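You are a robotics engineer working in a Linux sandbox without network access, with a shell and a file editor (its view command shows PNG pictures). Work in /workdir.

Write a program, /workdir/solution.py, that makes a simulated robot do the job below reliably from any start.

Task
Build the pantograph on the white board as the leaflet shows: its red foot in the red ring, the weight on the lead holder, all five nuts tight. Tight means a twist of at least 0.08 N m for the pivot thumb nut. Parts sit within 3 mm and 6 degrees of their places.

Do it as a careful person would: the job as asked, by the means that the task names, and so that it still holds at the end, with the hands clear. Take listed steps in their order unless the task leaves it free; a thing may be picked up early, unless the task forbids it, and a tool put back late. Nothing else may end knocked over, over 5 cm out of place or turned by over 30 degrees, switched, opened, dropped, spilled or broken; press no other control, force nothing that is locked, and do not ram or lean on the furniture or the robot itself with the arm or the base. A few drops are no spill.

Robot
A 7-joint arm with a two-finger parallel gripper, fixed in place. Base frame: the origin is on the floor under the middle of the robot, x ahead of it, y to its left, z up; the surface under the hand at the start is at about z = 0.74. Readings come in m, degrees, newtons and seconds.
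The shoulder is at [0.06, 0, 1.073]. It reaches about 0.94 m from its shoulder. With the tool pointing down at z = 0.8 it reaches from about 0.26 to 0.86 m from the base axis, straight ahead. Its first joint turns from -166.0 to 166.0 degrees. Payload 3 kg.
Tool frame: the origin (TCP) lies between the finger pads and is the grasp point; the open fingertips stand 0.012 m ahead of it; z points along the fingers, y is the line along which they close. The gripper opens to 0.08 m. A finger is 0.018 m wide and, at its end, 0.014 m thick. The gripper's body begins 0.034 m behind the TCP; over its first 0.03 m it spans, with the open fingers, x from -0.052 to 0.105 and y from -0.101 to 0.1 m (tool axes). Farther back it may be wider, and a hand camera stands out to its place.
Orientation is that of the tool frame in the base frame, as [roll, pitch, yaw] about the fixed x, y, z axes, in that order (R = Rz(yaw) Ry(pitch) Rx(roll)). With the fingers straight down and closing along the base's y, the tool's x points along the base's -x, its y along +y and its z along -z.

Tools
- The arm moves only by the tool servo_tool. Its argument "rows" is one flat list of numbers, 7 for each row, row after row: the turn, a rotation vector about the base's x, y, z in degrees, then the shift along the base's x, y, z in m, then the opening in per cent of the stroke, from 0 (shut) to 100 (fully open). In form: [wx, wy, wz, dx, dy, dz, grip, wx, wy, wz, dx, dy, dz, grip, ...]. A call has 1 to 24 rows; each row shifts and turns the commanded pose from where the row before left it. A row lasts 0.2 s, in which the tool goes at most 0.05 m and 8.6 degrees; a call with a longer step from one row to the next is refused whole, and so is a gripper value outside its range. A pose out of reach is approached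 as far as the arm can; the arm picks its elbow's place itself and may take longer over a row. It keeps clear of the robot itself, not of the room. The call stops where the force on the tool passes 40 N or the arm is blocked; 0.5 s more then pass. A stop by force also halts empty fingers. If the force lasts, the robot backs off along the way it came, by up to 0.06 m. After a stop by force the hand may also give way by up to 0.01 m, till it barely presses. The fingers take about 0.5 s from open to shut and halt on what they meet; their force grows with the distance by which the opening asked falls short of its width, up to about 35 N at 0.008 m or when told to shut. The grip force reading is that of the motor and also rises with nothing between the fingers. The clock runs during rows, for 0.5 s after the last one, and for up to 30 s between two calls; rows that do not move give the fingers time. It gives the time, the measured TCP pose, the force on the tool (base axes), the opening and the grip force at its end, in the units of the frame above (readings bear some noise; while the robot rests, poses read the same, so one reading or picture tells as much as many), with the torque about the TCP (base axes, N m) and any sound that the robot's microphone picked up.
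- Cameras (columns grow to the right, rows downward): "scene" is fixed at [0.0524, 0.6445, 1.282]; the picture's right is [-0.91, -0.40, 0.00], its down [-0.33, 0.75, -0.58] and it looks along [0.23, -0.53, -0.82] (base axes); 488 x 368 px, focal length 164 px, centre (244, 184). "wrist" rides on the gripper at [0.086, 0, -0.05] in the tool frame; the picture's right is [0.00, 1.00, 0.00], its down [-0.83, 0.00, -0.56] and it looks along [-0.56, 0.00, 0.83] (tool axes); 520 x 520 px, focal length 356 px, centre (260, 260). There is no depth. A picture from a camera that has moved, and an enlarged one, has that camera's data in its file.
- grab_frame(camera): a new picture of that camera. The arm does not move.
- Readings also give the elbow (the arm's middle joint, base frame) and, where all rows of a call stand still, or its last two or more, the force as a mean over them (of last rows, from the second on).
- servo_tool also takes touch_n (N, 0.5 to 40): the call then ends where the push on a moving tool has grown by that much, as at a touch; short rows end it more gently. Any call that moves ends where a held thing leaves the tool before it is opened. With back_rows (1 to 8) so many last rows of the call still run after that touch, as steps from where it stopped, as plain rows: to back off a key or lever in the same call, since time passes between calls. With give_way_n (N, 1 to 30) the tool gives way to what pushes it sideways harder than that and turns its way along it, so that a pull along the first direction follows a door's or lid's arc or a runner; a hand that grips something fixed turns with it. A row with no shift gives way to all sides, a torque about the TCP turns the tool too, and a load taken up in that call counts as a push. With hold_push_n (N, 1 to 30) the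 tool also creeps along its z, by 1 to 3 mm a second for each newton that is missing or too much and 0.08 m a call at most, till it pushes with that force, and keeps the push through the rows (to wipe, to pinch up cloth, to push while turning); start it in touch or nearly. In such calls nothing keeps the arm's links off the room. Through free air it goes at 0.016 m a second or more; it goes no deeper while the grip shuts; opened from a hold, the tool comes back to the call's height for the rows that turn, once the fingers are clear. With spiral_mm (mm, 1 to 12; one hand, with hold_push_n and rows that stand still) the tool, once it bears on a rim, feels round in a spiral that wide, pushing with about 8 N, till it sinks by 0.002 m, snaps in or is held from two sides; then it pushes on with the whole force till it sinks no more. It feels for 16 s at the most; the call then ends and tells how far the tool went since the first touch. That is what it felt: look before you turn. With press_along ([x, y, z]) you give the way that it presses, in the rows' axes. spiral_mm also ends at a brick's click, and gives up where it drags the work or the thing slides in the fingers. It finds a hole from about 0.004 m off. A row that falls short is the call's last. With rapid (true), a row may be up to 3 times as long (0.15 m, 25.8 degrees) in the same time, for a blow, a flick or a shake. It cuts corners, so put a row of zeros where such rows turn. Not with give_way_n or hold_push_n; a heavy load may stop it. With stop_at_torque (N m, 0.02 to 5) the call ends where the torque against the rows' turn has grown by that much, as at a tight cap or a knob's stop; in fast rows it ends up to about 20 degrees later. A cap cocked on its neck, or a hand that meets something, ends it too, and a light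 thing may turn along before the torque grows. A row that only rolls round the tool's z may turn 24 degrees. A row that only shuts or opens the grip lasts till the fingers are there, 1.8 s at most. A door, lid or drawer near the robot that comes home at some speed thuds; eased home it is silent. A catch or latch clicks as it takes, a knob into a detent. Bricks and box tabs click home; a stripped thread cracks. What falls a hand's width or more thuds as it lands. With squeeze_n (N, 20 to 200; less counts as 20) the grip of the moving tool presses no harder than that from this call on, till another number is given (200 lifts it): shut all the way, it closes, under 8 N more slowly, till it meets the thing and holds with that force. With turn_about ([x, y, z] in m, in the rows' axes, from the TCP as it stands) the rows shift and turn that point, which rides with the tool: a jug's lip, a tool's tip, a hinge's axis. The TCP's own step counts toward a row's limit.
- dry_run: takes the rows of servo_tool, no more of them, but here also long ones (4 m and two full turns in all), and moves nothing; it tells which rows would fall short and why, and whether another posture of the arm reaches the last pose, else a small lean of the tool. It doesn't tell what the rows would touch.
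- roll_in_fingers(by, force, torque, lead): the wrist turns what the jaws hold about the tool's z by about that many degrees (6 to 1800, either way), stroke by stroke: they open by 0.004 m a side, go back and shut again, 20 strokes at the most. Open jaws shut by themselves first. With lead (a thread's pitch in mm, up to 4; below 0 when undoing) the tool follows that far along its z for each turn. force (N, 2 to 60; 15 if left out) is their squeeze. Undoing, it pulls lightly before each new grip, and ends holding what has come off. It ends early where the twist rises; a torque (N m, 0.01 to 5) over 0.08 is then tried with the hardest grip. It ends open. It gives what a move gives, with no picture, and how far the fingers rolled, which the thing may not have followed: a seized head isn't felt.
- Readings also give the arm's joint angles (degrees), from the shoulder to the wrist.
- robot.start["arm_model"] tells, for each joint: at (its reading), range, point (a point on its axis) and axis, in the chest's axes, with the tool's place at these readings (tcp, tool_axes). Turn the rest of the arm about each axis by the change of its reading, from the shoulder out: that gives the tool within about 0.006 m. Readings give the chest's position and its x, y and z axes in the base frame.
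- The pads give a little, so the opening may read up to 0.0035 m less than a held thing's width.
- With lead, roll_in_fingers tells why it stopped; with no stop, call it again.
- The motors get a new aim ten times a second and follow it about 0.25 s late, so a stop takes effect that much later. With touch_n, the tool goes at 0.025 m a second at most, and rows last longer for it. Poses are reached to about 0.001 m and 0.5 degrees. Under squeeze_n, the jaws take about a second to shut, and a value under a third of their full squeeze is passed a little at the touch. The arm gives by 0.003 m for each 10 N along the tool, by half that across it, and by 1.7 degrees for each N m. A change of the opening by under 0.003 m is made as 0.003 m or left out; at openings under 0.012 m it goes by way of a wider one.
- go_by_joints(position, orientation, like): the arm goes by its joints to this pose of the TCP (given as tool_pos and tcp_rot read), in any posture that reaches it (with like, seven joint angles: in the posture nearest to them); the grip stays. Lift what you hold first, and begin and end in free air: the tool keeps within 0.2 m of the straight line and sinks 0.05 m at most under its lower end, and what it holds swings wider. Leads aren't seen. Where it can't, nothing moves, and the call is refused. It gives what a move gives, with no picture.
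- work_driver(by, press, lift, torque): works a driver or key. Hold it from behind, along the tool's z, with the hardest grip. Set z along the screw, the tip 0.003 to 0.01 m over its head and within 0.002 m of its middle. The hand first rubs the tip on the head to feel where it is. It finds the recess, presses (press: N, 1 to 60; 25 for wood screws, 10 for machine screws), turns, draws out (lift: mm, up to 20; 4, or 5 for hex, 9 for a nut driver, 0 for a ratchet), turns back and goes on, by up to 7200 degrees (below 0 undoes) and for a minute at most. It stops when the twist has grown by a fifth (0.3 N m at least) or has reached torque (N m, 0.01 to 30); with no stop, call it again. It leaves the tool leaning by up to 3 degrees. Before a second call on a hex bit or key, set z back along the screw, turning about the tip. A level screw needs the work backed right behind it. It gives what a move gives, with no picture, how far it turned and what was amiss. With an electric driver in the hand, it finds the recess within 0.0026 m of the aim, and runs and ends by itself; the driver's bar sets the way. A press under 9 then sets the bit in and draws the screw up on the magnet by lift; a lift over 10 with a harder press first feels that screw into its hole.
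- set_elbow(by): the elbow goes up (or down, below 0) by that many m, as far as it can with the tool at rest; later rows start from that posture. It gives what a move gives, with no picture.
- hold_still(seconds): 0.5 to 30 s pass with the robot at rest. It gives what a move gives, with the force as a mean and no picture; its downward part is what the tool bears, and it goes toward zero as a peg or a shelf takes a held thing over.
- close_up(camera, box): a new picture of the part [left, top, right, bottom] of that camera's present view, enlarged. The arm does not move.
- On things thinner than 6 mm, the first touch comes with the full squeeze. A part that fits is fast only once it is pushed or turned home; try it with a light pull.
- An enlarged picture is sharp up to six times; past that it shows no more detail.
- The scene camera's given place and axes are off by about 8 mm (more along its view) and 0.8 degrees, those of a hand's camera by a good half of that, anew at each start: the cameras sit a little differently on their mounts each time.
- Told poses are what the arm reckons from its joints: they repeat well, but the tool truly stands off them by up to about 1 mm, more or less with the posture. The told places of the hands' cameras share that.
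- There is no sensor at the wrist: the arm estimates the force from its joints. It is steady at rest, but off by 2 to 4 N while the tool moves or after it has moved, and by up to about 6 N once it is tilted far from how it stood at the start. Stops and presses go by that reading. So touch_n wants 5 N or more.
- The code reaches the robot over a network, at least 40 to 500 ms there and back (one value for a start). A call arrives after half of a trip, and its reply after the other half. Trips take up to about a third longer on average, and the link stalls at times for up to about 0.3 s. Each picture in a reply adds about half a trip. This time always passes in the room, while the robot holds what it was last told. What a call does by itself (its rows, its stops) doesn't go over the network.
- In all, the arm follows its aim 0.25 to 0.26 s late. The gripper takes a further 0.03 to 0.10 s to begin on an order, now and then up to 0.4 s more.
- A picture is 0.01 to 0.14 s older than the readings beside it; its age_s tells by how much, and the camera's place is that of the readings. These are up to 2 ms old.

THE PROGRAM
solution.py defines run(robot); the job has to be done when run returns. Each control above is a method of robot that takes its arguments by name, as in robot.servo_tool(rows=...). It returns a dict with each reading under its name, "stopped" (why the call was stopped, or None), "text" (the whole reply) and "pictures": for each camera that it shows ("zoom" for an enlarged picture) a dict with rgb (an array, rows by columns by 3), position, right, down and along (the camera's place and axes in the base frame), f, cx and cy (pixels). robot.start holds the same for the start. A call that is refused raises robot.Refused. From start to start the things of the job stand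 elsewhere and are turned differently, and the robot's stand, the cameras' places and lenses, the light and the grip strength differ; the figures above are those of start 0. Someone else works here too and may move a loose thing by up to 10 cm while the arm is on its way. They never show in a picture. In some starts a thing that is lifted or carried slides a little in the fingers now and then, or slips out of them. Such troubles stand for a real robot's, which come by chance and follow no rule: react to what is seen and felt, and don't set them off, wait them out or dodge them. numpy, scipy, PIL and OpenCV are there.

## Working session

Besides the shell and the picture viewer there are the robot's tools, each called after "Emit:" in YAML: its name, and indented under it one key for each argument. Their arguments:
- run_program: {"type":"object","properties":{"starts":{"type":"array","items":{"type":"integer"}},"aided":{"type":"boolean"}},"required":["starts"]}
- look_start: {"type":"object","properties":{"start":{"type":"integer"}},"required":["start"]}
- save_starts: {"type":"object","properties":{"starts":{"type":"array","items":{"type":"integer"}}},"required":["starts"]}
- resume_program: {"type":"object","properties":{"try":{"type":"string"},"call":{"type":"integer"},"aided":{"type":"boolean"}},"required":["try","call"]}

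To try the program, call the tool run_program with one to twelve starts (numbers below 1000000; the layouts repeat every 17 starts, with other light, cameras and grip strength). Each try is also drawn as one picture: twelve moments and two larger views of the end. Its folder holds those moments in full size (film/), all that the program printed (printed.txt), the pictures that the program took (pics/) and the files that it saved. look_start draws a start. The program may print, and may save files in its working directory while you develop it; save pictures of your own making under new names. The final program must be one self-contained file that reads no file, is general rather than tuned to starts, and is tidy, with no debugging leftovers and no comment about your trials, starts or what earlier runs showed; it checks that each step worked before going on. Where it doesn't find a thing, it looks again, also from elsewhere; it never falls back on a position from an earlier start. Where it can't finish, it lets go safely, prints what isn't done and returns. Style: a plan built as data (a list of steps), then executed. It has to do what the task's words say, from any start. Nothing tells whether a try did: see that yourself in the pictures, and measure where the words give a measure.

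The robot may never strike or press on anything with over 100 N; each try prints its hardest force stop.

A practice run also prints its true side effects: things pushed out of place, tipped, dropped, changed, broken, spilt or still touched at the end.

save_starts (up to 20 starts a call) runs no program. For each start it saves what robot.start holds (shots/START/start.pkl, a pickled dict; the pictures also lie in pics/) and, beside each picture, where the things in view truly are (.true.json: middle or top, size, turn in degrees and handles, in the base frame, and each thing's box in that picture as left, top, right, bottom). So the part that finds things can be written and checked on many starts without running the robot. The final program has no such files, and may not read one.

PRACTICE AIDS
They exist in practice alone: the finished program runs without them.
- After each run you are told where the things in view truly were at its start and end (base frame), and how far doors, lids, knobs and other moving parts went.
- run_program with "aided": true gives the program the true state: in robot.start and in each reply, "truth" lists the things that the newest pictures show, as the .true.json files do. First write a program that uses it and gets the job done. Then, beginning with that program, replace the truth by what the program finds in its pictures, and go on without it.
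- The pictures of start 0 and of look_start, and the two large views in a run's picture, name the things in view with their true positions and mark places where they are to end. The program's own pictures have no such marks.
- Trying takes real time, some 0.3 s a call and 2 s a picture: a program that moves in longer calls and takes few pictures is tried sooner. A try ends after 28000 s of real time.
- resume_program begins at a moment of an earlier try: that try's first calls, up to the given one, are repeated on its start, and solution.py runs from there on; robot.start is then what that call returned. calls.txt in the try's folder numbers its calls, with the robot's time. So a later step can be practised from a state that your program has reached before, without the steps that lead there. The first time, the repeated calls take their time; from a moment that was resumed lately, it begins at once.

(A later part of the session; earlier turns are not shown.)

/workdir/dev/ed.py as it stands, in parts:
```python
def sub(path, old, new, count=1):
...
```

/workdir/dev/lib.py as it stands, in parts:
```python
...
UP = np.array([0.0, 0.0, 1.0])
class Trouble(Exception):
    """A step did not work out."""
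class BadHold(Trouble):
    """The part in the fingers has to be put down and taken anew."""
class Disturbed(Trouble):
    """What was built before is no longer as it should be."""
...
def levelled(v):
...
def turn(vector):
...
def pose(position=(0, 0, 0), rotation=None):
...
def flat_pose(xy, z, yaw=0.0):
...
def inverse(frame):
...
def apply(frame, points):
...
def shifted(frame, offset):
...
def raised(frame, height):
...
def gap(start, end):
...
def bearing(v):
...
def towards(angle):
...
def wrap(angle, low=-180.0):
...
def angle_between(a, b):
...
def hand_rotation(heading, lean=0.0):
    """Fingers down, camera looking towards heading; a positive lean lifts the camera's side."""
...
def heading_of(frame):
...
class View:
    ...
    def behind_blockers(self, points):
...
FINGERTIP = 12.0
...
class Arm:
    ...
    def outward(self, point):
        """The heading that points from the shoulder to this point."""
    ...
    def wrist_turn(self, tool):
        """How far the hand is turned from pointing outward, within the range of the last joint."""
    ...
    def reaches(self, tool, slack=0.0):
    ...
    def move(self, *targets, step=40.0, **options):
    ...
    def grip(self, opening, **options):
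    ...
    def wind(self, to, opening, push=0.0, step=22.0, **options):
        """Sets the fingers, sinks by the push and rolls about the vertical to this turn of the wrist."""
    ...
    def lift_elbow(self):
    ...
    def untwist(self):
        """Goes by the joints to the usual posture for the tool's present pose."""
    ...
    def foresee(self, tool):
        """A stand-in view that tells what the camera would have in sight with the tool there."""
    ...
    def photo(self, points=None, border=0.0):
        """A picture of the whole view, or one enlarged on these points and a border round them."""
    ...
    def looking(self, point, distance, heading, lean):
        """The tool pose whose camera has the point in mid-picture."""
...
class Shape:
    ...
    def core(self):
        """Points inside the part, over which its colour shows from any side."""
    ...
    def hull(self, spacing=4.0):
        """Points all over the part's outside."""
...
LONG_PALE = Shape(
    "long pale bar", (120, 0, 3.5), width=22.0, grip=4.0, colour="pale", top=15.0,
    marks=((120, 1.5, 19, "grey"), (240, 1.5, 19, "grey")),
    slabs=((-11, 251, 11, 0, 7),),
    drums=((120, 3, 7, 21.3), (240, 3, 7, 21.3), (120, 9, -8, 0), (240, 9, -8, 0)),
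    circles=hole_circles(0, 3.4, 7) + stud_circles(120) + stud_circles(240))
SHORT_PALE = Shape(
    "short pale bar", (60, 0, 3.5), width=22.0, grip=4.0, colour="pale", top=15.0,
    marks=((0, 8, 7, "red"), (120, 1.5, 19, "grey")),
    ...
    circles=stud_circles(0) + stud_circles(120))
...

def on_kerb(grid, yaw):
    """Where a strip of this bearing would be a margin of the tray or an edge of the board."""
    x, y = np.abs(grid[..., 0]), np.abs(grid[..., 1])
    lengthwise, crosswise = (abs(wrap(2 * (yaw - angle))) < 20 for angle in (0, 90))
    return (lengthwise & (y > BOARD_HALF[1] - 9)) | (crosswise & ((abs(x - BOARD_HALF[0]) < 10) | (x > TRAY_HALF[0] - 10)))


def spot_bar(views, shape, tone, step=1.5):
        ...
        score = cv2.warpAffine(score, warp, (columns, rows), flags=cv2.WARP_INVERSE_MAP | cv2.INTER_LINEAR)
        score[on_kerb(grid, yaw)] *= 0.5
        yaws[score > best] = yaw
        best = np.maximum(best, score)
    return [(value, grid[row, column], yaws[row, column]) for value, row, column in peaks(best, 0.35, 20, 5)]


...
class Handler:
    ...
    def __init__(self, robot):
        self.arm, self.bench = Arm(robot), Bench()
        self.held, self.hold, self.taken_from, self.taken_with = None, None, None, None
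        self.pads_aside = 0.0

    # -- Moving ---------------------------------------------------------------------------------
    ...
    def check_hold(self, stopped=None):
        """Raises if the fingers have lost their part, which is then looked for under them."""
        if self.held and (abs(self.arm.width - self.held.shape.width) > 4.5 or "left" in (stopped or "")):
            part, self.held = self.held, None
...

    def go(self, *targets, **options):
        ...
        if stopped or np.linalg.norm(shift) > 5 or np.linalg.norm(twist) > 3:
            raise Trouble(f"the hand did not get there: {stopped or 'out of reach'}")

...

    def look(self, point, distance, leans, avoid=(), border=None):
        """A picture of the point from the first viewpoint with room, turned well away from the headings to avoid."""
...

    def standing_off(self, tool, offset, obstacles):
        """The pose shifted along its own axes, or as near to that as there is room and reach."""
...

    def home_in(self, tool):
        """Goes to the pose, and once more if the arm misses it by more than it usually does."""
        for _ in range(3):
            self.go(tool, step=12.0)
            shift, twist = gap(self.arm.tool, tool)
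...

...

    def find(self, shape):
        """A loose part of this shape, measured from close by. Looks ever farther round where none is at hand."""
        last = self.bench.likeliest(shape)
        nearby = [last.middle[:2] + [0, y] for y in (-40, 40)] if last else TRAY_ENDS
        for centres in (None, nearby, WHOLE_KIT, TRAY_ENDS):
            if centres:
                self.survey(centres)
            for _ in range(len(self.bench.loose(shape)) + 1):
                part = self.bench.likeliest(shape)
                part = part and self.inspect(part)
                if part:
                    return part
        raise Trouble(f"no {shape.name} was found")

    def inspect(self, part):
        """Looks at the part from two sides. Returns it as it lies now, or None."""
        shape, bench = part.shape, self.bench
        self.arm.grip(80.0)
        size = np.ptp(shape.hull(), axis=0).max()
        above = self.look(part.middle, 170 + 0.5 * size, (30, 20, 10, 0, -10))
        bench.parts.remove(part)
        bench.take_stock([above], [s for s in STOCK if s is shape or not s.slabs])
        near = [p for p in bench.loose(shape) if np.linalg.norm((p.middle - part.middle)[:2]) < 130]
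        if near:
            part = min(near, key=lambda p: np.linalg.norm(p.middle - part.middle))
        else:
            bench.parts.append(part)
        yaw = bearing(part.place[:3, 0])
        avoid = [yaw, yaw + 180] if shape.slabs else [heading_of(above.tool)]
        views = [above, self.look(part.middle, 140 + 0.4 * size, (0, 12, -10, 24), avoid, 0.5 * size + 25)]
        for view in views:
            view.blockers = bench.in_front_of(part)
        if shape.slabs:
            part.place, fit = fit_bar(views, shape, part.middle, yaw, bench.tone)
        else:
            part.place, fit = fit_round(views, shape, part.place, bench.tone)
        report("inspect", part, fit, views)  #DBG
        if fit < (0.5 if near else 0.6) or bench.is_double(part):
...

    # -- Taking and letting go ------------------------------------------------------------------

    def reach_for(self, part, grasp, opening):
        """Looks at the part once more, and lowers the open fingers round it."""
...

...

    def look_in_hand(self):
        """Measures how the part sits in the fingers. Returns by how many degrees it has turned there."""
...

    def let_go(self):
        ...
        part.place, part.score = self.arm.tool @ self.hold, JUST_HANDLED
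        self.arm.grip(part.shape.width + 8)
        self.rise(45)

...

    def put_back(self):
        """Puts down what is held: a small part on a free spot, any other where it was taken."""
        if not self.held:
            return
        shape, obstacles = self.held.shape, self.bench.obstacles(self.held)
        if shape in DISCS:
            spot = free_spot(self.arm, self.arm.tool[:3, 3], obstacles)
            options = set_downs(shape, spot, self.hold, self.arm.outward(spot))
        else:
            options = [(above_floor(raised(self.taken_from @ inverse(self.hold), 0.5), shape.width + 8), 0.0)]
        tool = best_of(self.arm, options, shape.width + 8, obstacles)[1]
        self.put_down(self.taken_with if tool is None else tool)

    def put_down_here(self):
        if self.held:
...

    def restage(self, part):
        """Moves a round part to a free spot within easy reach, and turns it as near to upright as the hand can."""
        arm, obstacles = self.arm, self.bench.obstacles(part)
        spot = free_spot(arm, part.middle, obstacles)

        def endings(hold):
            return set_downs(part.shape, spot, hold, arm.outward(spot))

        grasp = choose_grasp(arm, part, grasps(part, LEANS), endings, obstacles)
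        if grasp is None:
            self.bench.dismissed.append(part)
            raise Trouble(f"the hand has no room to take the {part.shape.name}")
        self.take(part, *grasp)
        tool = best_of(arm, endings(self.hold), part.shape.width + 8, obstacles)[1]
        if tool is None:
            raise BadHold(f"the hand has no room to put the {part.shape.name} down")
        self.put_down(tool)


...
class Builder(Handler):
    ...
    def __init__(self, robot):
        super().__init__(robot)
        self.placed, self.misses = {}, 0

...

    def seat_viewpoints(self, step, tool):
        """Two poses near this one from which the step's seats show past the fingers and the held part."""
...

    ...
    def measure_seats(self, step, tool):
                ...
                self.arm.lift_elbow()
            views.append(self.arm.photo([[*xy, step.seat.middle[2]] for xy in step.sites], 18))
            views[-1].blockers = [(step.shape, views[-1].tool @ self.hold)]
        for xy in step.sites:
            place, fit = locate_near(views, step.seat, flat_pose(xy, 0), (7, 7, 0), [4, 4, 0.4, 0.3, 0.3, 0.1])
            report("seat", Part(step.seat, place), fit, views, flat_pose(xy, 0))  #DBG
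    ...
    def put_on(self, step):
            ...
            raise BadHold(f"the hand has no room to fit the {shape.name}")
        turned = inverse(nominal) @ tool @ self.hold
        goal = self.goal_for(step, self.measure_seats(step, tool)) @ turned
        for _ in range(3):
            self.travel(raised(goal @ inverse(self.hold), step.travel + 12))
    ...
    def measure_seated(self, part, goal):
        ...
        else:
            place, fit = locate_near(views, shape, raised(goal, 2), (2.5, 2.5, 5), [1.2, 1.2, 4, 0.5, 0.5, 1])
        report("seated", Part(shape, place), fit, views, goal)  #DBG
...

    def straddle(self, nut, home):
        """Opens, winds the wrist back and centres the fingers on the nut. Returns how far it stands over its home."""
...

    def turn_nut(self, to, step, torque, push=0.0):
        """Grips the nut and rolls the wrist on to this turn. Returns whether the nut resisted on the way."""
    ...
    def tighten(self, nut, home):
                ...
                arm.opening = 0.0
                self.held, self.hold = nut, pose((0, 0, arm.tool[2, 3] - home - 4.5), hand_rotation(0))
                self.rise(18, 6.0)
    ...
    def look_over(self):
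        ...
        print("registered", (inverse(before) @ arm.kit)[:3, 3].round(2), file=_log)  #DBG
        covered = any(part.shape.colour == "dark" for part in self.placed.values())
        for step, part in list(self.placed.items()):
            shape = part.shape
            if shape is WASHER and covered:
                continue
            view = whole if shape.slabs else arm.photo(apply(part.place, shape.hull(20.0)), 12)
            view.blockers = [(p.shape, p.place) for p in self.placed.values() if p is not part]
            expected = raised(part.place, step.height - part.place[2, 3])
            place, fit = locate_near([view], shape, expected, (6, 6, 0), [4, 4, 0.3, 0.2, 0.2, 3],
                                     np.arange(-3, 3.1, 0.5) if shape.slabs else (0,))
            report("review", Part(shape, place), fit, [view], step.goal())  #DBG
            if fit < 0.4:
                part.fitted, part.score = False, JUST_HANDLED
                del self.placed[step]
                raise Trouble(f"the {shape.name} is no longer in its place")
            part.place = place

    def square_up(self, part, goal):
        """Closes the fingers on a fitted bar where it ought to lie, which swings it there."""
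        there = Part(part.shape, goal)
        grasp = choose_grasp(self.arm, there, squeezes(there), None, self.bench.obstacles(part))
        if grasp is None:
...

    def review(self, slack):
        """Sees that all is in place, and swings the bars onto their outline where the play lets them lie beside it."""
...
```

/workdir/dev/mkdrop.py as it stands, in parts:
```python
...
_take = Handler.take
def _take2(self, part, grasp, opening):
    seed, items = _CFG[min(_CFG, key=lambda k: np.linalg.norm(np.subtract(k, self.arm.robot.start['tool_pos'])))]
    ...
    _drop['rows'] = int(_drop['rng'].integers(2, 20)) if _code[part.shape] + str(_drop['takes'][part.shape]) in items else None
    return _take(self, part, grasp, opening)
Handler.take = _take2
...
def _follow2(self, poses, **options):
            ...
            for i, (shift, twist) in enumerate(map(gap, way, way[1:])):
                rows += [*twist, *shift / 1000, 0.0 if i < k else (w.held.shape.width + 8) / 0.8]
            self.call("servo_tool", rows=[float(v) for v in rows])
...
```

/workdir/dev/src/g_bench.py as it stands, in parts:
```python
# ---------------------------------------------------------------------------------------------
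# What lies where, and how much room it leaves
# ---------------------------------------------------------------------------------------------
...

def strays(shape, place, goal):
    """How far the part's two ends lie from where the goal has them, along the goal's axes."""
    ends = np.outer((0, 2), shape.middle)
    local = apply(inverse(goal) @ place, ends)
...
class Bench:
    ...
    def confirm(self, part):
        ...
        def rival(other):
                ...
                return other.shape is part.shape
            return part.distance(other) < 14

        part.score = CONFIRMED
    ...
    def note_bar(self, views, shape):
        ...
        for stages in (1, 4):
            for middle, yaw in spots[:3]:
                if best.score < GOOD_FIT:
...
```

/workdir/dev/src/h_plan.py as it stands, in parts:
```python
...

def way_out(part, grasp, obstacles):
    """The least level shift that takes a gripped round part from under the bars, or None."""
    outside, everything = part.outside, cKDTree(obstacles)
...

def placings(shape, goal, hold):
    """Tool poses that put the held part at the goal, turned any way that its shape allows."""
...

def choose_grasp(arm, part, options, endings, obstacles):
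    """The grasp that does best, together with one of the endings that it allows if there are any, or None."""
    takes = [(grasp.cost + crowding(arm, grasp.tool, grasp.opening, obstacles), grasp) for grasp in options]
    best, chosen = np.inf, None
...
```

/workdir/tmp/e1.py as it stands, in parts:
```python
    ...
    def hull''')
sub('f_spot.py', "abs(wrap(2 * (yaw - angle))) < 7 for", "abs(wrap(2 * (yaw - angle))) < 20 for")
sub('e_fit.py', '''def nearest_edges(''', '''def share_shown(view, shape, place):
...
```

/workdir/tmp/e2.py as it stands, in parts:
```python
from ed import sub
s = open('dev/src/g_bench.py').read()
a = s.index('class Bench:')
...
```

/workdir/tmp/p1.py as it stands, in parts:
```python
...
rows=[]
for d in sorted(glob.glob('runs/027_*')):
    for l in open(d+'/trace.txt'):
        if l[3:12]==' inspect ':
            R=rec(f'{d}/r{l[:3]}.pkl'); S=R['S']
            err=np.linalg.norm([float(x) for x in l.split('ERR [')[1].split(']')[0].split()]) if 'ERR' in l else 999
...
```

```bash
cd /workdir && cat > tmp/e3.py <<'EOF'
from ed import sub
s = open('dev/src/h_plan.py').read()
a, b = s.index('def way_out('), s.index('def placings(')
s = s[:a] + '''def way_out(part, grasp, bars, obstacles):
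    """The least level shift that takes a gripped part from under the bars, or None."""
    outside = part.outside
    if part.shape.slabs or not any(bar.roofs(outside, 0.7) for bar in bars):
        return np.zeros(3)
    others = cKDTree(obstacles)
    least = min(2.5, others.query(outside)[0].min() - 1)

    def passes(shift):
        return (others.query(outside + shift)[0].min() > least
                and room(shifted(grasp.tool, shift + UP), hand_boxes(grasp.width), obstacles).min() > 0.4)

    for length in (6, 12, 18, 26, 36, 50, 70):
        for way in (turn(angle * UP) @ levelled(grasp.tool[:3, 0]) for angle in (0, 180, 45, -45, 135, -135, 90, -90)):
            if (not any(bar.roofs(outside + length * way, 3) for bar in bars)
                    and all(passes(s * way) for s in np.arange(length, 0, -3))):
                return length * way
    return None


''' + s[b:]
s = s.replace('''def choose_grasp(arm, part, options, endings, obstacles):
    """The grasp that does best, together with one of the endings that it allows if there are any, or None."""
''', '''def choose_grasp(arm, bench, part, options, endings=None):
    """The grasp that does best, together with one of the endings that it allows if there are any, or None."""
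    obstacles, bars = bench.obstacles(part), [other for other in bench.believed(part) if other.shape.slabs]
''').replace("way_out(part, grasp, obstacles)\n", "way_out(part, grasp, bars, obstacles)\n")
open('dev/src/h_plan.py', 'w').write(s)
sub('g_bench.py', '''

def strays(''', '''
    def roofs(self, points, margin):
        """Whether any of the points lies under this bar."""
        x, y, z = (apply(inverse(self.place), points) - self.shape.middle).T
        return ((abs(x) < self.shape.size / 2 + margin) & (abs(y) < self.shape.width / 2 + margin) & (z < -3)).any()


def strays(''')

s = open('dev/src/i_work.py').read()
def cut(first, last, new):
    global s
    a, b = s.index(first), s.index(last)
    assert a < b
    s = s[:a] + new + s[b:]
def rep(old, new):
    global s
    assert old in s, old
    s = s.replace(old, new, 1)

rep('''        self.held, self.hold, self.taken_from, self.taken_with = None, None, None, None
        self.pads_aside = 0.0
''', '''        self.held, self.hold, self.held_width, self.taken_from, self.taken_with = None, None, None, None, None
        self.pads_aside, self.barred = 0.0, []
''')
rep("abs(self.arm.width - self.held.shape.width) > 4.5 or", "abs(self.arm.width - self.held_width) > 4.5 or")
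rep('''            raise Trouble(f"the hand did not get there''', '''            self.barred.append(targets[-1])
            raise Trouble(f"the hand did not get there''')
cut('    def look(self', '    def standing_off(', '''    def look(self, point, distance, leans, avoid=(), border=None, part=None):
        """A picture of the point from the first viewpoint that has room and shows the part, if there is one.

        The hand is turned well away from the headings to avoid.
        """
        arm, obstacles = self.arm, self.bench.obstacles()
        blockers = self.bench.in_front_of(part) if part else []
        if arm.swivel > 80:
            self.travel(pose((0, -60, 300), hand_rotation(arm.outward((0, -60)))))
            arm.untwist()

        def hindrance(tool):
            view = arm.foresee(tool)
            view.blockers = blockers
            hidden = view.behind_blockers(apply(part.place, part.shape.core())).mean() if part else 0
            return round(3 * hidden) + 3 * any(np.linalg.norm(gap(tool, other)[0]) < 40 for other in self.barred)

        headings = [arm.outward(point) + swing for swing in (0, 45, -45, 90, -85, 135, 180)]
        headings = [h for h in headings if all(abs(wrap(h - other)) > 50 for other in avoid)]
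        headings.sort(key=lambda h: abs(arm.wrist_turn(pose(point, hand_rotation(h))) - arm.wrist_turn(arm.aim)))
        for tool in sorted((arm.looking(point, distance + farther, heading, lean)
                            for farther in (0, 40, 90) for lean in leans for heading in headings), key=hindrance):
            if arm.reaches(tool) and self.clearance(tool, obstacles) > 15:
                self.travel(tool)
                arm.lift_elbow()
                view = arm.photo() if border is None else arm.photo(point, border)
                view.blockers = blockers
                return view
        raise Trouble("there is no viewpoint within reach")

    def look_down_on(self, part):
        self.arm.grip(80.0)
        return self.look(part.middle, 170 + 0.5 * part.shape.size, (30, 20, 10, 0, -10), part=part)

    def look_aside(self, part, first):
        """A close view of the part that goes with the first: across a bar, or from another side of a round part."""
        yaw, size = bearing(part.place[:3, 0]), part.shape.size
        avoid = [yaw, yaw + 180] if part.shape.slabs else [heading_of(first.tool)]
        views = [first, self.look(part.middle, 140 + 0.4 * size, (0, 12, -10, 24, -22), avoid, 0.5 * size + 25, part)]
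        first.blockers = views[1].blockers
        return views

''')
cut('    def find(self', '    # -- Taking and letting go', '''    def find(self, shape):
        """A loose part of this shape, measured from close by. Looks ever farther round where none is at hand."""
        bench = self.bench
        last = max(bench.loose(shape), key=bench.merit, default=None)
        nearby = [last.middle[:2] + [0, y] for y in (-40, 40)] if last else TRAY_ENDS
        for centres, least in (((), 0.2), (nearby, 0.2), (WHOLE_KIT, 0.2), (TRAY_ENDS, -np.inf)):
            if centres:
                self.survey(centres)
            for _ in range(len(bench.loose(shape)) + 1):
                part = max(bench.loose(shape), key=bench.merit, default=None)
                part = part and bench.merit(part) > least and self.inspect(part)
                if part:
                    return part
        raise Trouble(f"no {shape.name} was found")

    def inspect(self, expected):
        """Looks at a part from two sides. Returns it as it lies now, or None."""
        shape, bench = expected.shape, self.bench
        above = self.look_down_on(expected)
        above.blockers = [(part.shape, part.place) for part in bench.parts if part.fitted]
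        bench.parts.remove(expected)
        bench.take_stock([above], [s for s in STOCK if s is shape or not s.slabs])
        near = [p for p in bench.loose(shape) if np.linalg.norm((p.middle - expected.middle)[:2]) < 130]
        part = max(near, key=lambda p: min(bench.merit(p), 1.2) - p.distance(expected) / 100, default=expected)
        views = self.look_aside(part, above)
        if shape.slabs:
            part.place, fit = fit_bar(views, shape, part.middle, bearing(part.place[:3, 0]), bench.tone)
        else:
            part.place, fit = fit_round(views, shape, part.place, bench.tone)
        report("inspect", part, fit, views)  #DBG
        if fit < (0.5 if near and not shape.slabs else 0.58) or bench.is_double(part):
            bench.dismiss(part)
            return None
        bench.confirm(part)
        return part

''')
cut('    def reach_for(', '    def look_in_hand(', '''    def reach_for(self, part, grasp):
        """Looks at the part once more, and lowers the open fingers round it."""
        arm, shape = self.arm, part.shape
        hold = inverse(grasp.tool) @ part.place
        arm.grip(grasp.opening)
        self.travel(self.standing_off(grasp.tool, (-50, 0, -70), self.bench.obstacles()))
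        arm.lift_elbow()
        view = arm.photo(apply(part.place, shape.hull(20.0)), 8)
        view.blockers = self.bench.in_front_of(part)
        place, fit = locate_near([view], shape, part.place, (4, 4, 0), [2, 2, 0.3, 0.2, 0.2, 1])
        report("before grasp", Part(shape, place), fit, [view], part.place)  #DBG
        if share_shown(view, shape, place) > 0.2:
            if fit < 0.45:
                raise Trouble(f"the {shape.name} is no longer where it was")
            part.place = place
        tool = above_floor(part.place @ inverse(hold) @ pose((0, -self.pads_aside, 0)), grasp.opening)
        self.travel(raised(tool, 40 if shape is HOLDER else 25))
        self.home_in(raised(tool, 14))
        if self.lower(tool, 8) > 1.5:
            raise Trouble(f"the fingers met something beside the {shape.name}")

    def take(self, part, grasp):
        arm, shape = self.arm, part.shape
        self.reach_for(part, grasp)
        arm.grip(0.0, squeeze_n=FULL_SQUEEZE)
        self.held, self.held_width, self.hold = part, grasp.width, inverse(arm.tool) @ part.place
        self.taken_from, self.taken_with = part.place, arm.tool
        self.check_hold()
        if np.any(grasp.way_out):
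            self.check_hold(arm.move(shifted(arm.aim, grasp.way_out + 0.5 * UP), step=3.0, touch_n=6))
            self.taken_from, self.taken_with = arm.tool @ self.hold, arm.tool
        self.rise(45 if shape is HOLDER else 18, 6.0)
        if grasp.width == shape.width:
            self.hold = centred(shape, self.hold)
            self.look_in_hand()
            if not shape.slabs:
                self.pads_aside = float(np.clip(apply(self.hold, shape.middle)[1], -2.5, 2.5))

''')
rep("self.arm.grip(part.shape.width + 8)\n        self.rise(45)", "self.arm.grip(self.held_width + 8)\n        self.rise(45)")
cut('    def put_back(', '    def put_down_here(', '''    def put_back(self):
        """Puts down what is held: a small part in a free place, any other where it was taken."""
        if not self.held:
            return
        arm, part, obstacles = self.arm, self.held, self.bench.obstacles(self.held)
        if part.shape in DISCS:
            options = set_downs(arm, part.shape, free_places(arm, part, obstacles), self.hold)
        else:
            options = [(above_floor(raised(self.taken_from @ inverse(self.hold), 0.5), self.held_width + 8), 0.0)]
        tool = best_of(arm, options, self.held_width + 8, obstacles)[1]
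        self.put_down(self.taken_with if tool is None else tool)

''')
cut('    def restage(', '# ---------------------------------------------------------------------------------------------\n# Fitting parts', '''    def restage(self, part):
        """Moves a part to a free place within easy reach, and turns it as near to upright as the hand can."""
        arm, obstacles = self.arm, self.bench.obstacles(part)
        endings = partial(set_downs, arm, part.shape, free_places(arm, part, obstacles))
        grasp = choose_grasp(arm, self.bench, part, grasps(part, LEANS, any_way=True), endings)
        if grasp is None:
            self.bench.dismissed.append(part)
            raise Trouble(f"the hand has no room to take the {part.shape.name}")
        print("RESTAGE", part.shape.name, grasp.width, round(angle_between(grasp.tool[:3, 2], -UP)), np.round(grasp.way_out), file=_log)  #DBG
        self.take(part, grasp)
        tool = best_of(arm, endings(self.hold), grasp.width + 8, obstacles)[1]
        if tool is None:
            raise BadHold(f"the hand has no room to put the {part.shape.name} down")
        self.put_down(tool)


''')
cut('        self.placed, self.misses = {}, 0', '    def seat_viewpoints(', '''        self.placed, self.begun, self.misses, self.nut_sightings = {}, set(), 0, []

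    def find_seated(self, step):
        """The part that is on the step's seats, as seen from two sides, or None."""
        shape, part = step.shape, Part(step.shape, raised(step.goal(), 2))
        views = self.look_aside(part, self.look_down_on(part))
        for view in views:
            view.blockers = [(other.shape, other.place) for other in self.placed.values()]
        if shape.slabs:
            part.place = locate_near(views, shape, part.place, (4, 4, 2), [3, 3, 3, 0.5, 2, 1], range(-2, 3))[0]
        else:
            part.place = locate_near(views, shape, part.place, (8, 8, 3), [5, 5, 4, 0.5, 0.5, 1])[0]
        fit = trust(views, shape, part.place, self.bench.tone)
        report("find seated", part, fit, views)  #DBG
        if fit < 0.58 or not step.carries(part):
            return None
        self.bench.confirm(part)
        return part

    def fetch(self, step):
        """Returns a part for the step: held so that it can be fitted, or else found on its seat."""
        shape, goal = step.shape, raised(step.goal(), step.drop)
        seated = step in self.begun and self.find_seated(step)
        for _ in range(6):
            part = seated or self.find(shape)
            if shape is not NUT and step.carries(part):
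                return part
            leans = LEANS if shape is not NUT else (0,) * (part.tilt < 5)
            grasp = choose_grasp(self.arm, self.bench, part, grasps(part, leans), partial(placings, shape, goal))
            if grasp:
                (self.reach_for if step.carries(part) else self.take)(part, grasp)
                return part
            if step.carries(part):
                break
            self.restage(part)
        raise Trouble(f"the {shape.name} cannot be taken as it lies")

''')
rep("for xy in step.sites], 18))", "for xy in step.sites], 22))")
rep("(7, 7, 0), [4, 4, 0.4, 0.3, 0.3, 0.1])", "(10, 10, 0), [6, 6, 0.4, 0.3, 0.3, 0.1])")
rep('''        for _ in range(3):
            self.travel(raised(goal @ inverse(self.hold), step.travel + 12))''', '''        self.begun.add(step)
        for _ in range(3):
            self.travel(raised(goal @ inverse(self.hold), step.travel + 12))''')
rep('''        self.begun.add(step)
        for _ in range(3):
            self.travel(raised(goal''', '''        for _ in range(3):
            self.travel(raised(goal''')
rep('''        turned = inverse(nominal) @ tool @ self.hold
''', '''        turned = inverse(nominal) @ tool @ self.hold
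        self.begun.add(step)
''')
rep("raised(goal, 2), (2.5, 2.5, 5), [1.2", "raised(goal, 2.8), (2.5, 2.5, 3.3), [1.2")
cut('    def straddle(', '    def turn_nut(', '''    def sight_nut(self, nut, home):
        """The hand's heading and the nut's place, both as complex numbers, and how far the nut stands over its home."""
        height = self.measure_seated(nut, flat_pose(nut.middle, home))
        if height == np.inf:
            raise Disturbed("the nut is not seen on its stud")
        return complex(*towards(heading_of(self.arm.tool))[:2]), complex(*nut.middle[:2]), height

    def straddle(self, nut, home):
        """Opens, winds the wrist back and centres the fingers on the nut. Returns how far it stands over its home.

        The nut is sighted before and after. What it seems to move by is the camera's error, which turns with the wrist.
        """
        arm = self.arm
        arm.grip(NUT.width + 11)
        first_heading, first_place, _ = self.sight_nut(nut, home)
        arm.wind(STROKE_FROM, NUT.width + 11, push=-0.8)
        heading, place, height = self.sight_nut(nut, home)
        self.nut_sightings.append((heading - first_heading, place - first_place))
        turns, shifts = np.array(self.nut_sightings[-10:]).T
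        place -= heading * (turns.conj() @ shifts) / (turns.conj() @ turns + 0.5)
        print("bias", np.round((turns.conj() @ shifts) / (turns.conj() @ turns + 0.5), 2), np.round(shifts[-1] / (turns[-1] + 1e-6), 2), file=_log)  #DBG
        tips = home + max(height - 0.5, 0.0) + 4.5
        self.home_in(pose([place.real, place.imag, tips + FINGERTIP], hand_rotation(heading_of(arm.aim))))
        return height

''')
rep('''                self.held, self.hold = nut, pose(''', '''                self.held, self.held_width = nut, NUT.width
                self.hold = pose(''')
cut('        covered = any(part.shape.colour', '    def square_up(', '''        for step, part in list(self.placed.items()):
            shape = part.shape
            pinned = any(other.height > step.height and part.covers(xy, 6) for other in self.placed for xy in other.sites)
            if shape is WASHER and pinned:
                continue
            view = whole if shape.slabs else arm.photo(part.outside, 12)
            view.blockers = [(p.shape, p.place) for p in self.placed.values() if p is not part]
            expected = raised(part.place, step.height - part.place[2, 3])
            place, fit = locate_near([view], shape, expected, (7, 7, 0), [4, 4, 0.3, 0.2, 0.2, 3],
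                                     np.arange(-3, 3.1, 0.5) if shape.slabs else (0,))
            report("review", Part(shape, place), fit, [view], step.goal())  #DBG
            if fit > 0.4:
                part.place = place
            elif shape is not NUT:
                if not pinned:
                    part.fitted, part.score = False, JUST_HANDLED
                    del self.placed[step]
                raise Trouble(f"the {shape.name} is not seen in its place")

''')
cut('        there = Part(part.shape, goal)', '    def review(', '''        grasp = choose_grasp(self.arm, self.bench, part, squeezes(Part(part.shape, goal)))
        if grasp is None:
            raise Trouble(f"the hand has no room to set the {part.shape.name} straight")
        self.reach_for(part, grasp)
        for opening in [*np.linspace(grasp.opening, grasp.width + 0.5, 6)[1:], grasp.opening]:
            self.arm.grip(opening)
        self.rise(45)

''')
open('dev/src/i_work.py', 'w').write(s)
EOF
PYTHONPATH=dev python3 tmp/e3.py && sed -i 's/def _take2(self, part, grasp, opening)/def _take2(self, part, grasp)/; s/_take(self, part, grasp, opening)/_take(self, part, grasp)/; s/(w.held.shape.width + 8)/(w.held_width + 8)/' dev/mkdrop.py && python3 dev/build.py --lib && python3 -m pyflakes dev/lib.py 2>&1 | head
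```

```text
python3.13: No module named pyflakes
```

```bash
cd /workdir && cat > tmp/e4.py <<'EOF'
from ed import sub
sub('g_bench.py', "            return part.distance(other) < 14\n", "            return np.linalg.norm((other.middle - part.middle)[:2]) < 12\n")
EOF
PYTHONPATH=dev python3 tmp/e4.py && python3 dev/build.py --lib && cat > tmp/s1.py <<'EOF'
import sys,time; sys.path.insert(0,'dev')
from off import *
import lib
for n in map(int,sys.argv[1:]):
    D=load(n); b=Bench(); b.tone=tray_tone(D['survey']); t=time.time(); b.take_stock(D['survey']); t=time.time()-t
    out=[]; B=b.believed(); low={}
    for p in B:
        c=apply(p.place,lib._centres[p.shape.name]); ts=[np.linalg.norm((x['p']-c)[:2]) for x in D['truth'] if x['name']==lib._names[p.shape.name]]
        if not ts or min(ts)>6: out.append(('BAD',p.shape.name,round(p.score,2),c.round().tolist(),round(min(ts or [999]))))
        low[p.shape.name]=round(p.score,2)
    print(n,len(B),'%.0fs'%t,list(low.values()),out,'spare',[(p.shape.name,round(p.score,2)) for p in b.parts if p not in B][:5],flush=True)
EOF
(python3 tmp/s1.py 34 35 36 37 38 39 40 41 42 > tmp/o1.txt 2>&1 & python3 tmp/s1.py 43 44 45 46 47 48 49 50 > tmp/o2.txt 2>&1; wait); cat tmp/o1.txt tmp/o2.txt | sed 's/np.float64//g' | cut -c1-260
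```

```text
34 15 27s [(0.82), (0.72), (0.76), (0.83), 0.84, 1.67, 1.52, 1.42] [] spare [('washer', 0.77), ('washer', 0.71)]
35 15 27s [(0.77), (0.64), (0.89), (0.8), 0.69, 1.55, 1.31, 1.33] [] spare [('weight', 0.76)]
36 15 27s [(0.78), (0.7), (0.8), (0.74), 0.85, 1.22, 1.44, 0.91] [] spare [('washer', 0.95), ('washer', 0.87), ('washer', 0.83), ('nut', 0.73), ('weight', 0.71)]
37 15 26s [(0.76), (0.64), (0.85), (0.78), 0.63, 1.69, 1.35, 1.43] [] spare [('washer', 0.85)]
38 15 26s [(0.84), (0.67), (0.85), (0.75), 0.3, 1.33, 1.41, 1.04] [] spare [('weight', 0.84), ('weight', 0.81), ('weight', 0.74)]
39 15 25s [(0.88), (0.77), (0.88), (0.8), 0.83, 1.54, 1.46, 0.99] [] spare [('weight', 0.87), ('nut', 0.82), ('washer', 0.79), ('weight', 0.77), ('washer', 0.71)]
40 15 24s [(0.82), (0.77), (0.88), (0.8), 0.59, 1.52, 1.6, 0.93] [] spare [('weight', 0.88), ('washer', 0.84), ('weight', 0.71), ('washer', 0.71)]
41 15 23s [(0.73), (0.75), (0.84), (0.75), 0.8, 1.84, 1.35, 1.39] [] spare []
42 15 22s [(0.85), (0.68), (0.85), (0.81), 0.81, 1.51, 1.37, 1.34] [] spare []
43 15 28s [(0.89), (0.76), (0.93), (0.8), 0.38, 1.32, 1.42, 1.29] [] spare [('washer', 0.78), ('washer', 0.7)]
44 15 27s [(0.88), (0.73), (0.9), (0.84), 0.74, 1.83, 1.61, 0.78] [] spare [('washer', 0.74)]
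45 15 27s [(0.88), (0.71), (0.87), (0.8), 0.68, 1.7, 1.51, 0.9] [] spare [('weight', 0.72), ('weight', 0.71)]
46 15 27s [(0.86), (0.78), (0.89), (0.82), 0.78, 1.16, 1.47, 0.79] [] spare [('nut', 0.76), ('washer', 0.72), ('weight', 0.72)]
47 15 24s [(0.84), (0.76), (0.9), (0.78), 0.85, 1.72, 1.48, 1.68] [] spare [('washer', 0.81), ('weight', 0.77), ('washer', 0.75)]
48 15 25s [(0.8), (0.66), (0.9), (0.8), 0.74, 1.81, 1.59, 1.66] [] spare []
49 14 38s [(0.88), (0.75), (0.9), 0.32, 1.77, 1.43, 1.56] [] spare [('washer', 0.74), ('washer', 0.71)]
50 15 23s [(0.89), (0.73), (0.9), (0.78), 0.33, 1.14, 1.36, 0.86] [] spare [('washer', 0.75)]
```

```bash
cd /workdir && cat > tmp/s2.py <<'EOF'
import sys,time; sys.path.insert(0,'dev')
from off import *
import lib
D=load(49); b=Bench(); b.tone=tray_tone(D['survey']); V=D['survey']
print([(t['name'],t['p'].round(),round(t['a']),t.get('tilt')) for t in D['truth'] if 'pale' in t['name']])
b.take_stock(V,(LONG_DARK,LONG_PALE,SHORT_DARK)); print([(p.shape.name,p.middle.round(),round(p.score,2)) for p in b.parts])
ims=[]
for s,m,y in spot_bar(V,SHORT_PALE,b.tone):
    e=b.explained(V,SHORT_PALE,s,m,y); print(round(s,2),m.round(),round(y),e)
    if not e and s>0.5:
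        p,f=fit_bar(V,SHORT_PALE,m-3.5*UP,y,b.tone); print('   ',f,agreement(V,SHORT_PALE,p),apply(p,SHORT_PALE.middle).round(),p[:3,2].round(2))
        ims.append(overlay(max(V,key=lambda v:share_shown(v,SHORT_PALE,p)),[(SHORT_PALE,p)]))
save(ims or [v.rgb for v in V],3,'/workdir/tmp/v.png')
EOF
python3 tmp/s2.py
```

```text
[('long pale bar', array([-248.,   76.,    6.]), 91, 0), ('short pale bar', array([-438., -112.,   -3.]), 96, 2)]
[('long dark bar', array([250.,   1.,  15.]), np.float64(0.88)), ('long pale bar', array([-249.,   76.,    2.]), np.float64(0.75)), ('short dark bar', array([315., -59.,   5.]), np.float64(0.9))]
1.28 [-250.  138.    5.] 91 True
1.2 [-247.   14.    5.] 91 True
0.95 [-248.   84.    5.] 91 True
0.9 [-432. -108.    5.] 102 False
    0.40206657930981826 0.40206657930981826 [-432. -111.    3.] [-0.02  0.08  1.  ]
0.89 [-248.   52.    5.] 91 True
```

```bash
cd /workdir && cat > tmp/e5.py <<'EOF'
from ed import sub
sub('f_spot.py', '''        score[on_kerb(grid, yaw)] *= 0.5
        yaws[score > best] = yaw
        best = np.maximum(best, score)
    return [(value, grid[row, column], yaws[row, column]) for value, row, column in peaks(best, 0.35, 20, 5)]''', '''        yaws[score > best] = yaw
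        best = np.maximum(best, score)
    best[on_kerb(grid, yaws)] *= 0.65
    return [(value, grid[row, column], yaws[row, column]) for value, row, column in peaks(best, 0.35, 20, 10)]''')
sub('f_spot.py', '''def on_kerb(grid, yaw):
    """Where a strip of this bearing would be a margin of the tray or an edge of the board."""''', '''def on_kerb(grid, yaws):
    """Where strips of these bearings would be a margin of the tray or an edge of the board."""''')
sub('f_spot.py', "abs(wrap(2 * (yaw - angle))) < 20", "abs(wrap(2 * (yaws - angle))) < 24")
sub('g_bench.py', "for middle, yaw in spots[:3]:", "for middle, yaw in spots[:4]:")
EOF
PYTHONPATH=dev python3 tmp/e5.py && python3 dev/build.py --lib && python3 tmp/s2.py; cat > tmp/p2.py <<'EOF'
import sys,glob,time; sys.path.insert(0,'dev')
from off import *
import lib
np.set_printoptions(suppress=True, precision=1, linewidth=200)
# refit the inspect records of parts that had been dropped or were phantoms
part=int(sys.argv[1]); k=0
for d in sorted(glob.glob('runs/027_*')):
    for l in open(d+'/trace.txt'):
        if l[3:12]==' inspect ':
            R=rec(f'{d}/r{l[:3]}.pkl'); S=R['S']; V=R['V']
            err=np.linalg.norm([float(x) for x in l.split('ERR [')[1].split(']')[0].split()]) if 'ERR' in l else 999
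            if S.slabs or (err<3 and R['fit']>0.78 and angle_between(R['place'][:3,2],UP)<1 and int(l[:3])%7): continue
            k+=1
            if k%2!=part: continue
            p,f=fit_round(V,S,R['place'],R['tone'])
            c=apply(p,lib._centres[S.name]); ts=[(np.linalg.norm(apply(inverse(R['kit']),1000*np.array(t['centre']))-c),t.get('tilt')) for t in R['truth'] if t['name']==lib._names[S.name]]
            e,tt=min(ts,default=(999,None),key=lambda x:x[0])
            print(d[-2:],l[:3],S.name.replace(' ','_'),'old %.2f %d'%(R['fit'],err),'new %.2f %.1f'%(f,e),'tilt %d'%angle_between(p[:3,2],UP),tt,c.round(),flush=True)
EOF
(timeout 560 python3 tmp/p2.py 0 > tmp/o1.txt 2>&1 & timeout 560 python3 tmp/p2.py 1 > tmp/o2.txt 2>&1; wait); cat tmp/o1.txt tmp/o2.txt | wc -l;  cat tmp/o1.txt tmp/o2.txt | awk '($8>0.45 && $9>3) || ($8<0.66 && $9<=3) || ($6<10 && $9>3)' | sort | cut -c1-120
```

```text
[('long pale bar', array([-248.,   76.,    6.]), 91, 0), ('short pale bar', array([-438., -112.,   -3.]), 96, 2)]
[('long dark bar', array([250.,   1.,  15.]), np.float64(0.88)), ('long pale bar', array([-249.,   76.,    2.]), np.float64(0.75)), ('short dark bar', array([315., -59.,   5.]), np.float64(0.9))]
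1.28 [-250.  138.    5.] 91 True
1.2 [-247.   14.    5.] 91 True
0.95 [-248.   84.    5.] 91 True
0.89 [-430. -108.    5.] 102 False
    0.40189628001055344 0.40189628001055344 [-430. -108.    9.] [-0.01  0.06  1.  ]
0.89 [-248.   52.    5.] 91 True
0.88 [-247.  -18.    5.] 91 True
0.77 [-250.  170.    5.] 91 True
0.74 [263.  -4.   5.] 88 False
    0.32499929679968237 0.32499929679968237 [269.  -3.   5.] [-0.87 -0.   -0.5 ]
0.7 [328. 108.   5.] 9 False
    0.35514350888973295 0.35514350888973295 [319. 103.  14.] [-0.01 -0.    1.  ]
0.65 [-336.    0.    5.] 0 False
    0.22909554191033235 0.22909554191033235 [-322.   -9.   10.] [-0.02  1.   -0.02]
179
57 101 nut old 0.64 0 new 0.55 1.0 tilt 83 90 [-283.  -22.    2.]
58 112 nut old 0.65 1 new 0.53 1.4 tilt 55 44 [ 332. -172.   -9.]
59 024 washer old 0.60 0 new 0.61 0.7 tilt 0 0 [-38. 109.   2.]
60 148 lead_holder old 0.56 1 new 0.54 1.1 tilt 0 0 [-315.  109.   30.]
60 155 lead_holder old 0.59 2 new 0.64 2.3 tilt 92 90 [-54. -15.   6.]
60 156 lead_holder old 0.25 7 new 0.54 12.0 tilt 79 90 [-57. -18.  17.]
60 160 lead_holder old 0.31 9 new 0.49 6.6 tilt 154 90 [-51. -22.   2.]
60 172 lead_holder old 0.28 6 new 0.69 8.8 tilt 85 90 [-56.  -9.   7.]
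60 174 lead_holder old 0.43 5 new 0.36 8.4 tilt 81 90 [-50. -24.   9.]
60 179 lead_holder old 0.31 2 new 0.34 2.5 tilt 83 90 [-54. -17.   3.]
60 183 lead_holder old 0.37 5 new 0.39 19.6 tilt 106 90 [-52. -13. -13.]
60 188 lead_holder old 0.37 2 new 0.50 10.6 tilt 73 90 [-57. -19.  15.]
60 190 lead_holder old 0.33 4 new 0.38 9.4 tilt 81 90 [-56.  -9.   0.]
60 203 lead_holder old 0.45 6 new 0.29 7.7 tilt 107 90 [-50. -23.   2.]
60 207 lead_holder old 0.30 11 new 0.49 13.1 tilt 153 90 [-51. -17.  -7.]
61 104 nut old 0.65 0 new 0.65 0.9 tilt 90 90 [ 374. -175.   -7.]
66 053 washer old 0.54 11 new 0.46 2.2 tilt 33 0 [79. 18. 16.]
66 058 washer old 0.44 11 new 0.52 2.6 tilt 39 0 [80. 18. 16.]
67 051 washer old 0.39 307 new 0.54 306.6 tilt 44 0 [-294. -201.   23.]
```

```bash
cd /workdir && cat > tmp/s3.py <<'EOF'
import sys,time; sys.path.insert(0,'dev')
from off import *
import lib
D=load(49); V=D['survey']
ims=[]
p=posed(SHORT_PALE,[-438,-112,-7],attitude(96,0,0))
for v in sorted(V,key=lambda v:-share_shown(v,SHORT_PALE,p))[:2]: ims.append(v.rgb)
for n in ('60/r156','60/r172','57/r101'):
    R=rec('runs/027_start%s.pkl'%n); S=R['S']; pl,f=fit_round(R['V'],S,R['place'],R['tone'])
    print(n,f,agreement(R['V'],S,pl),colour_at(R['V'],apply(pl,S.core()),S.colour,R['tone']),[(s.name) for s,_ in R['V'][0].blockers])
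    ims+=[cv2.resize(overlay(v,[(S,pl)]),(520,520)) for v in R['V']]
save(ims,4,'/workdir/tmp/v.png',0.9)
EOF
python3 tmp/s3.py
```

```text
60/r156 0.5370369696012978 0.5370369696012618 0.5349826812744141 ['long pale bar', 'short pale bar', 'washer', 'washer', 'washer', 'washer', 'long dark bar', 'short dark bar', 'nut', 'nut', 'nut', 'nut', 'nut']
60/r172 0.6887629335596945 0.7487629335597021 0.6405802965164185 ['long pale bar', 'short pale bar', 'washer', 'washer', 'washer', 'washer', 'long dark bar', 'short dark bar', 'nut', 'nut', 'nut', 'nut', 'nut']
57/r101 0.5517959132214283 0.611534391764414 0.5674005746841431 ['long pale bar', 'lead holder', 'washer', 'short dark bar', 'nut', 'nut']
```

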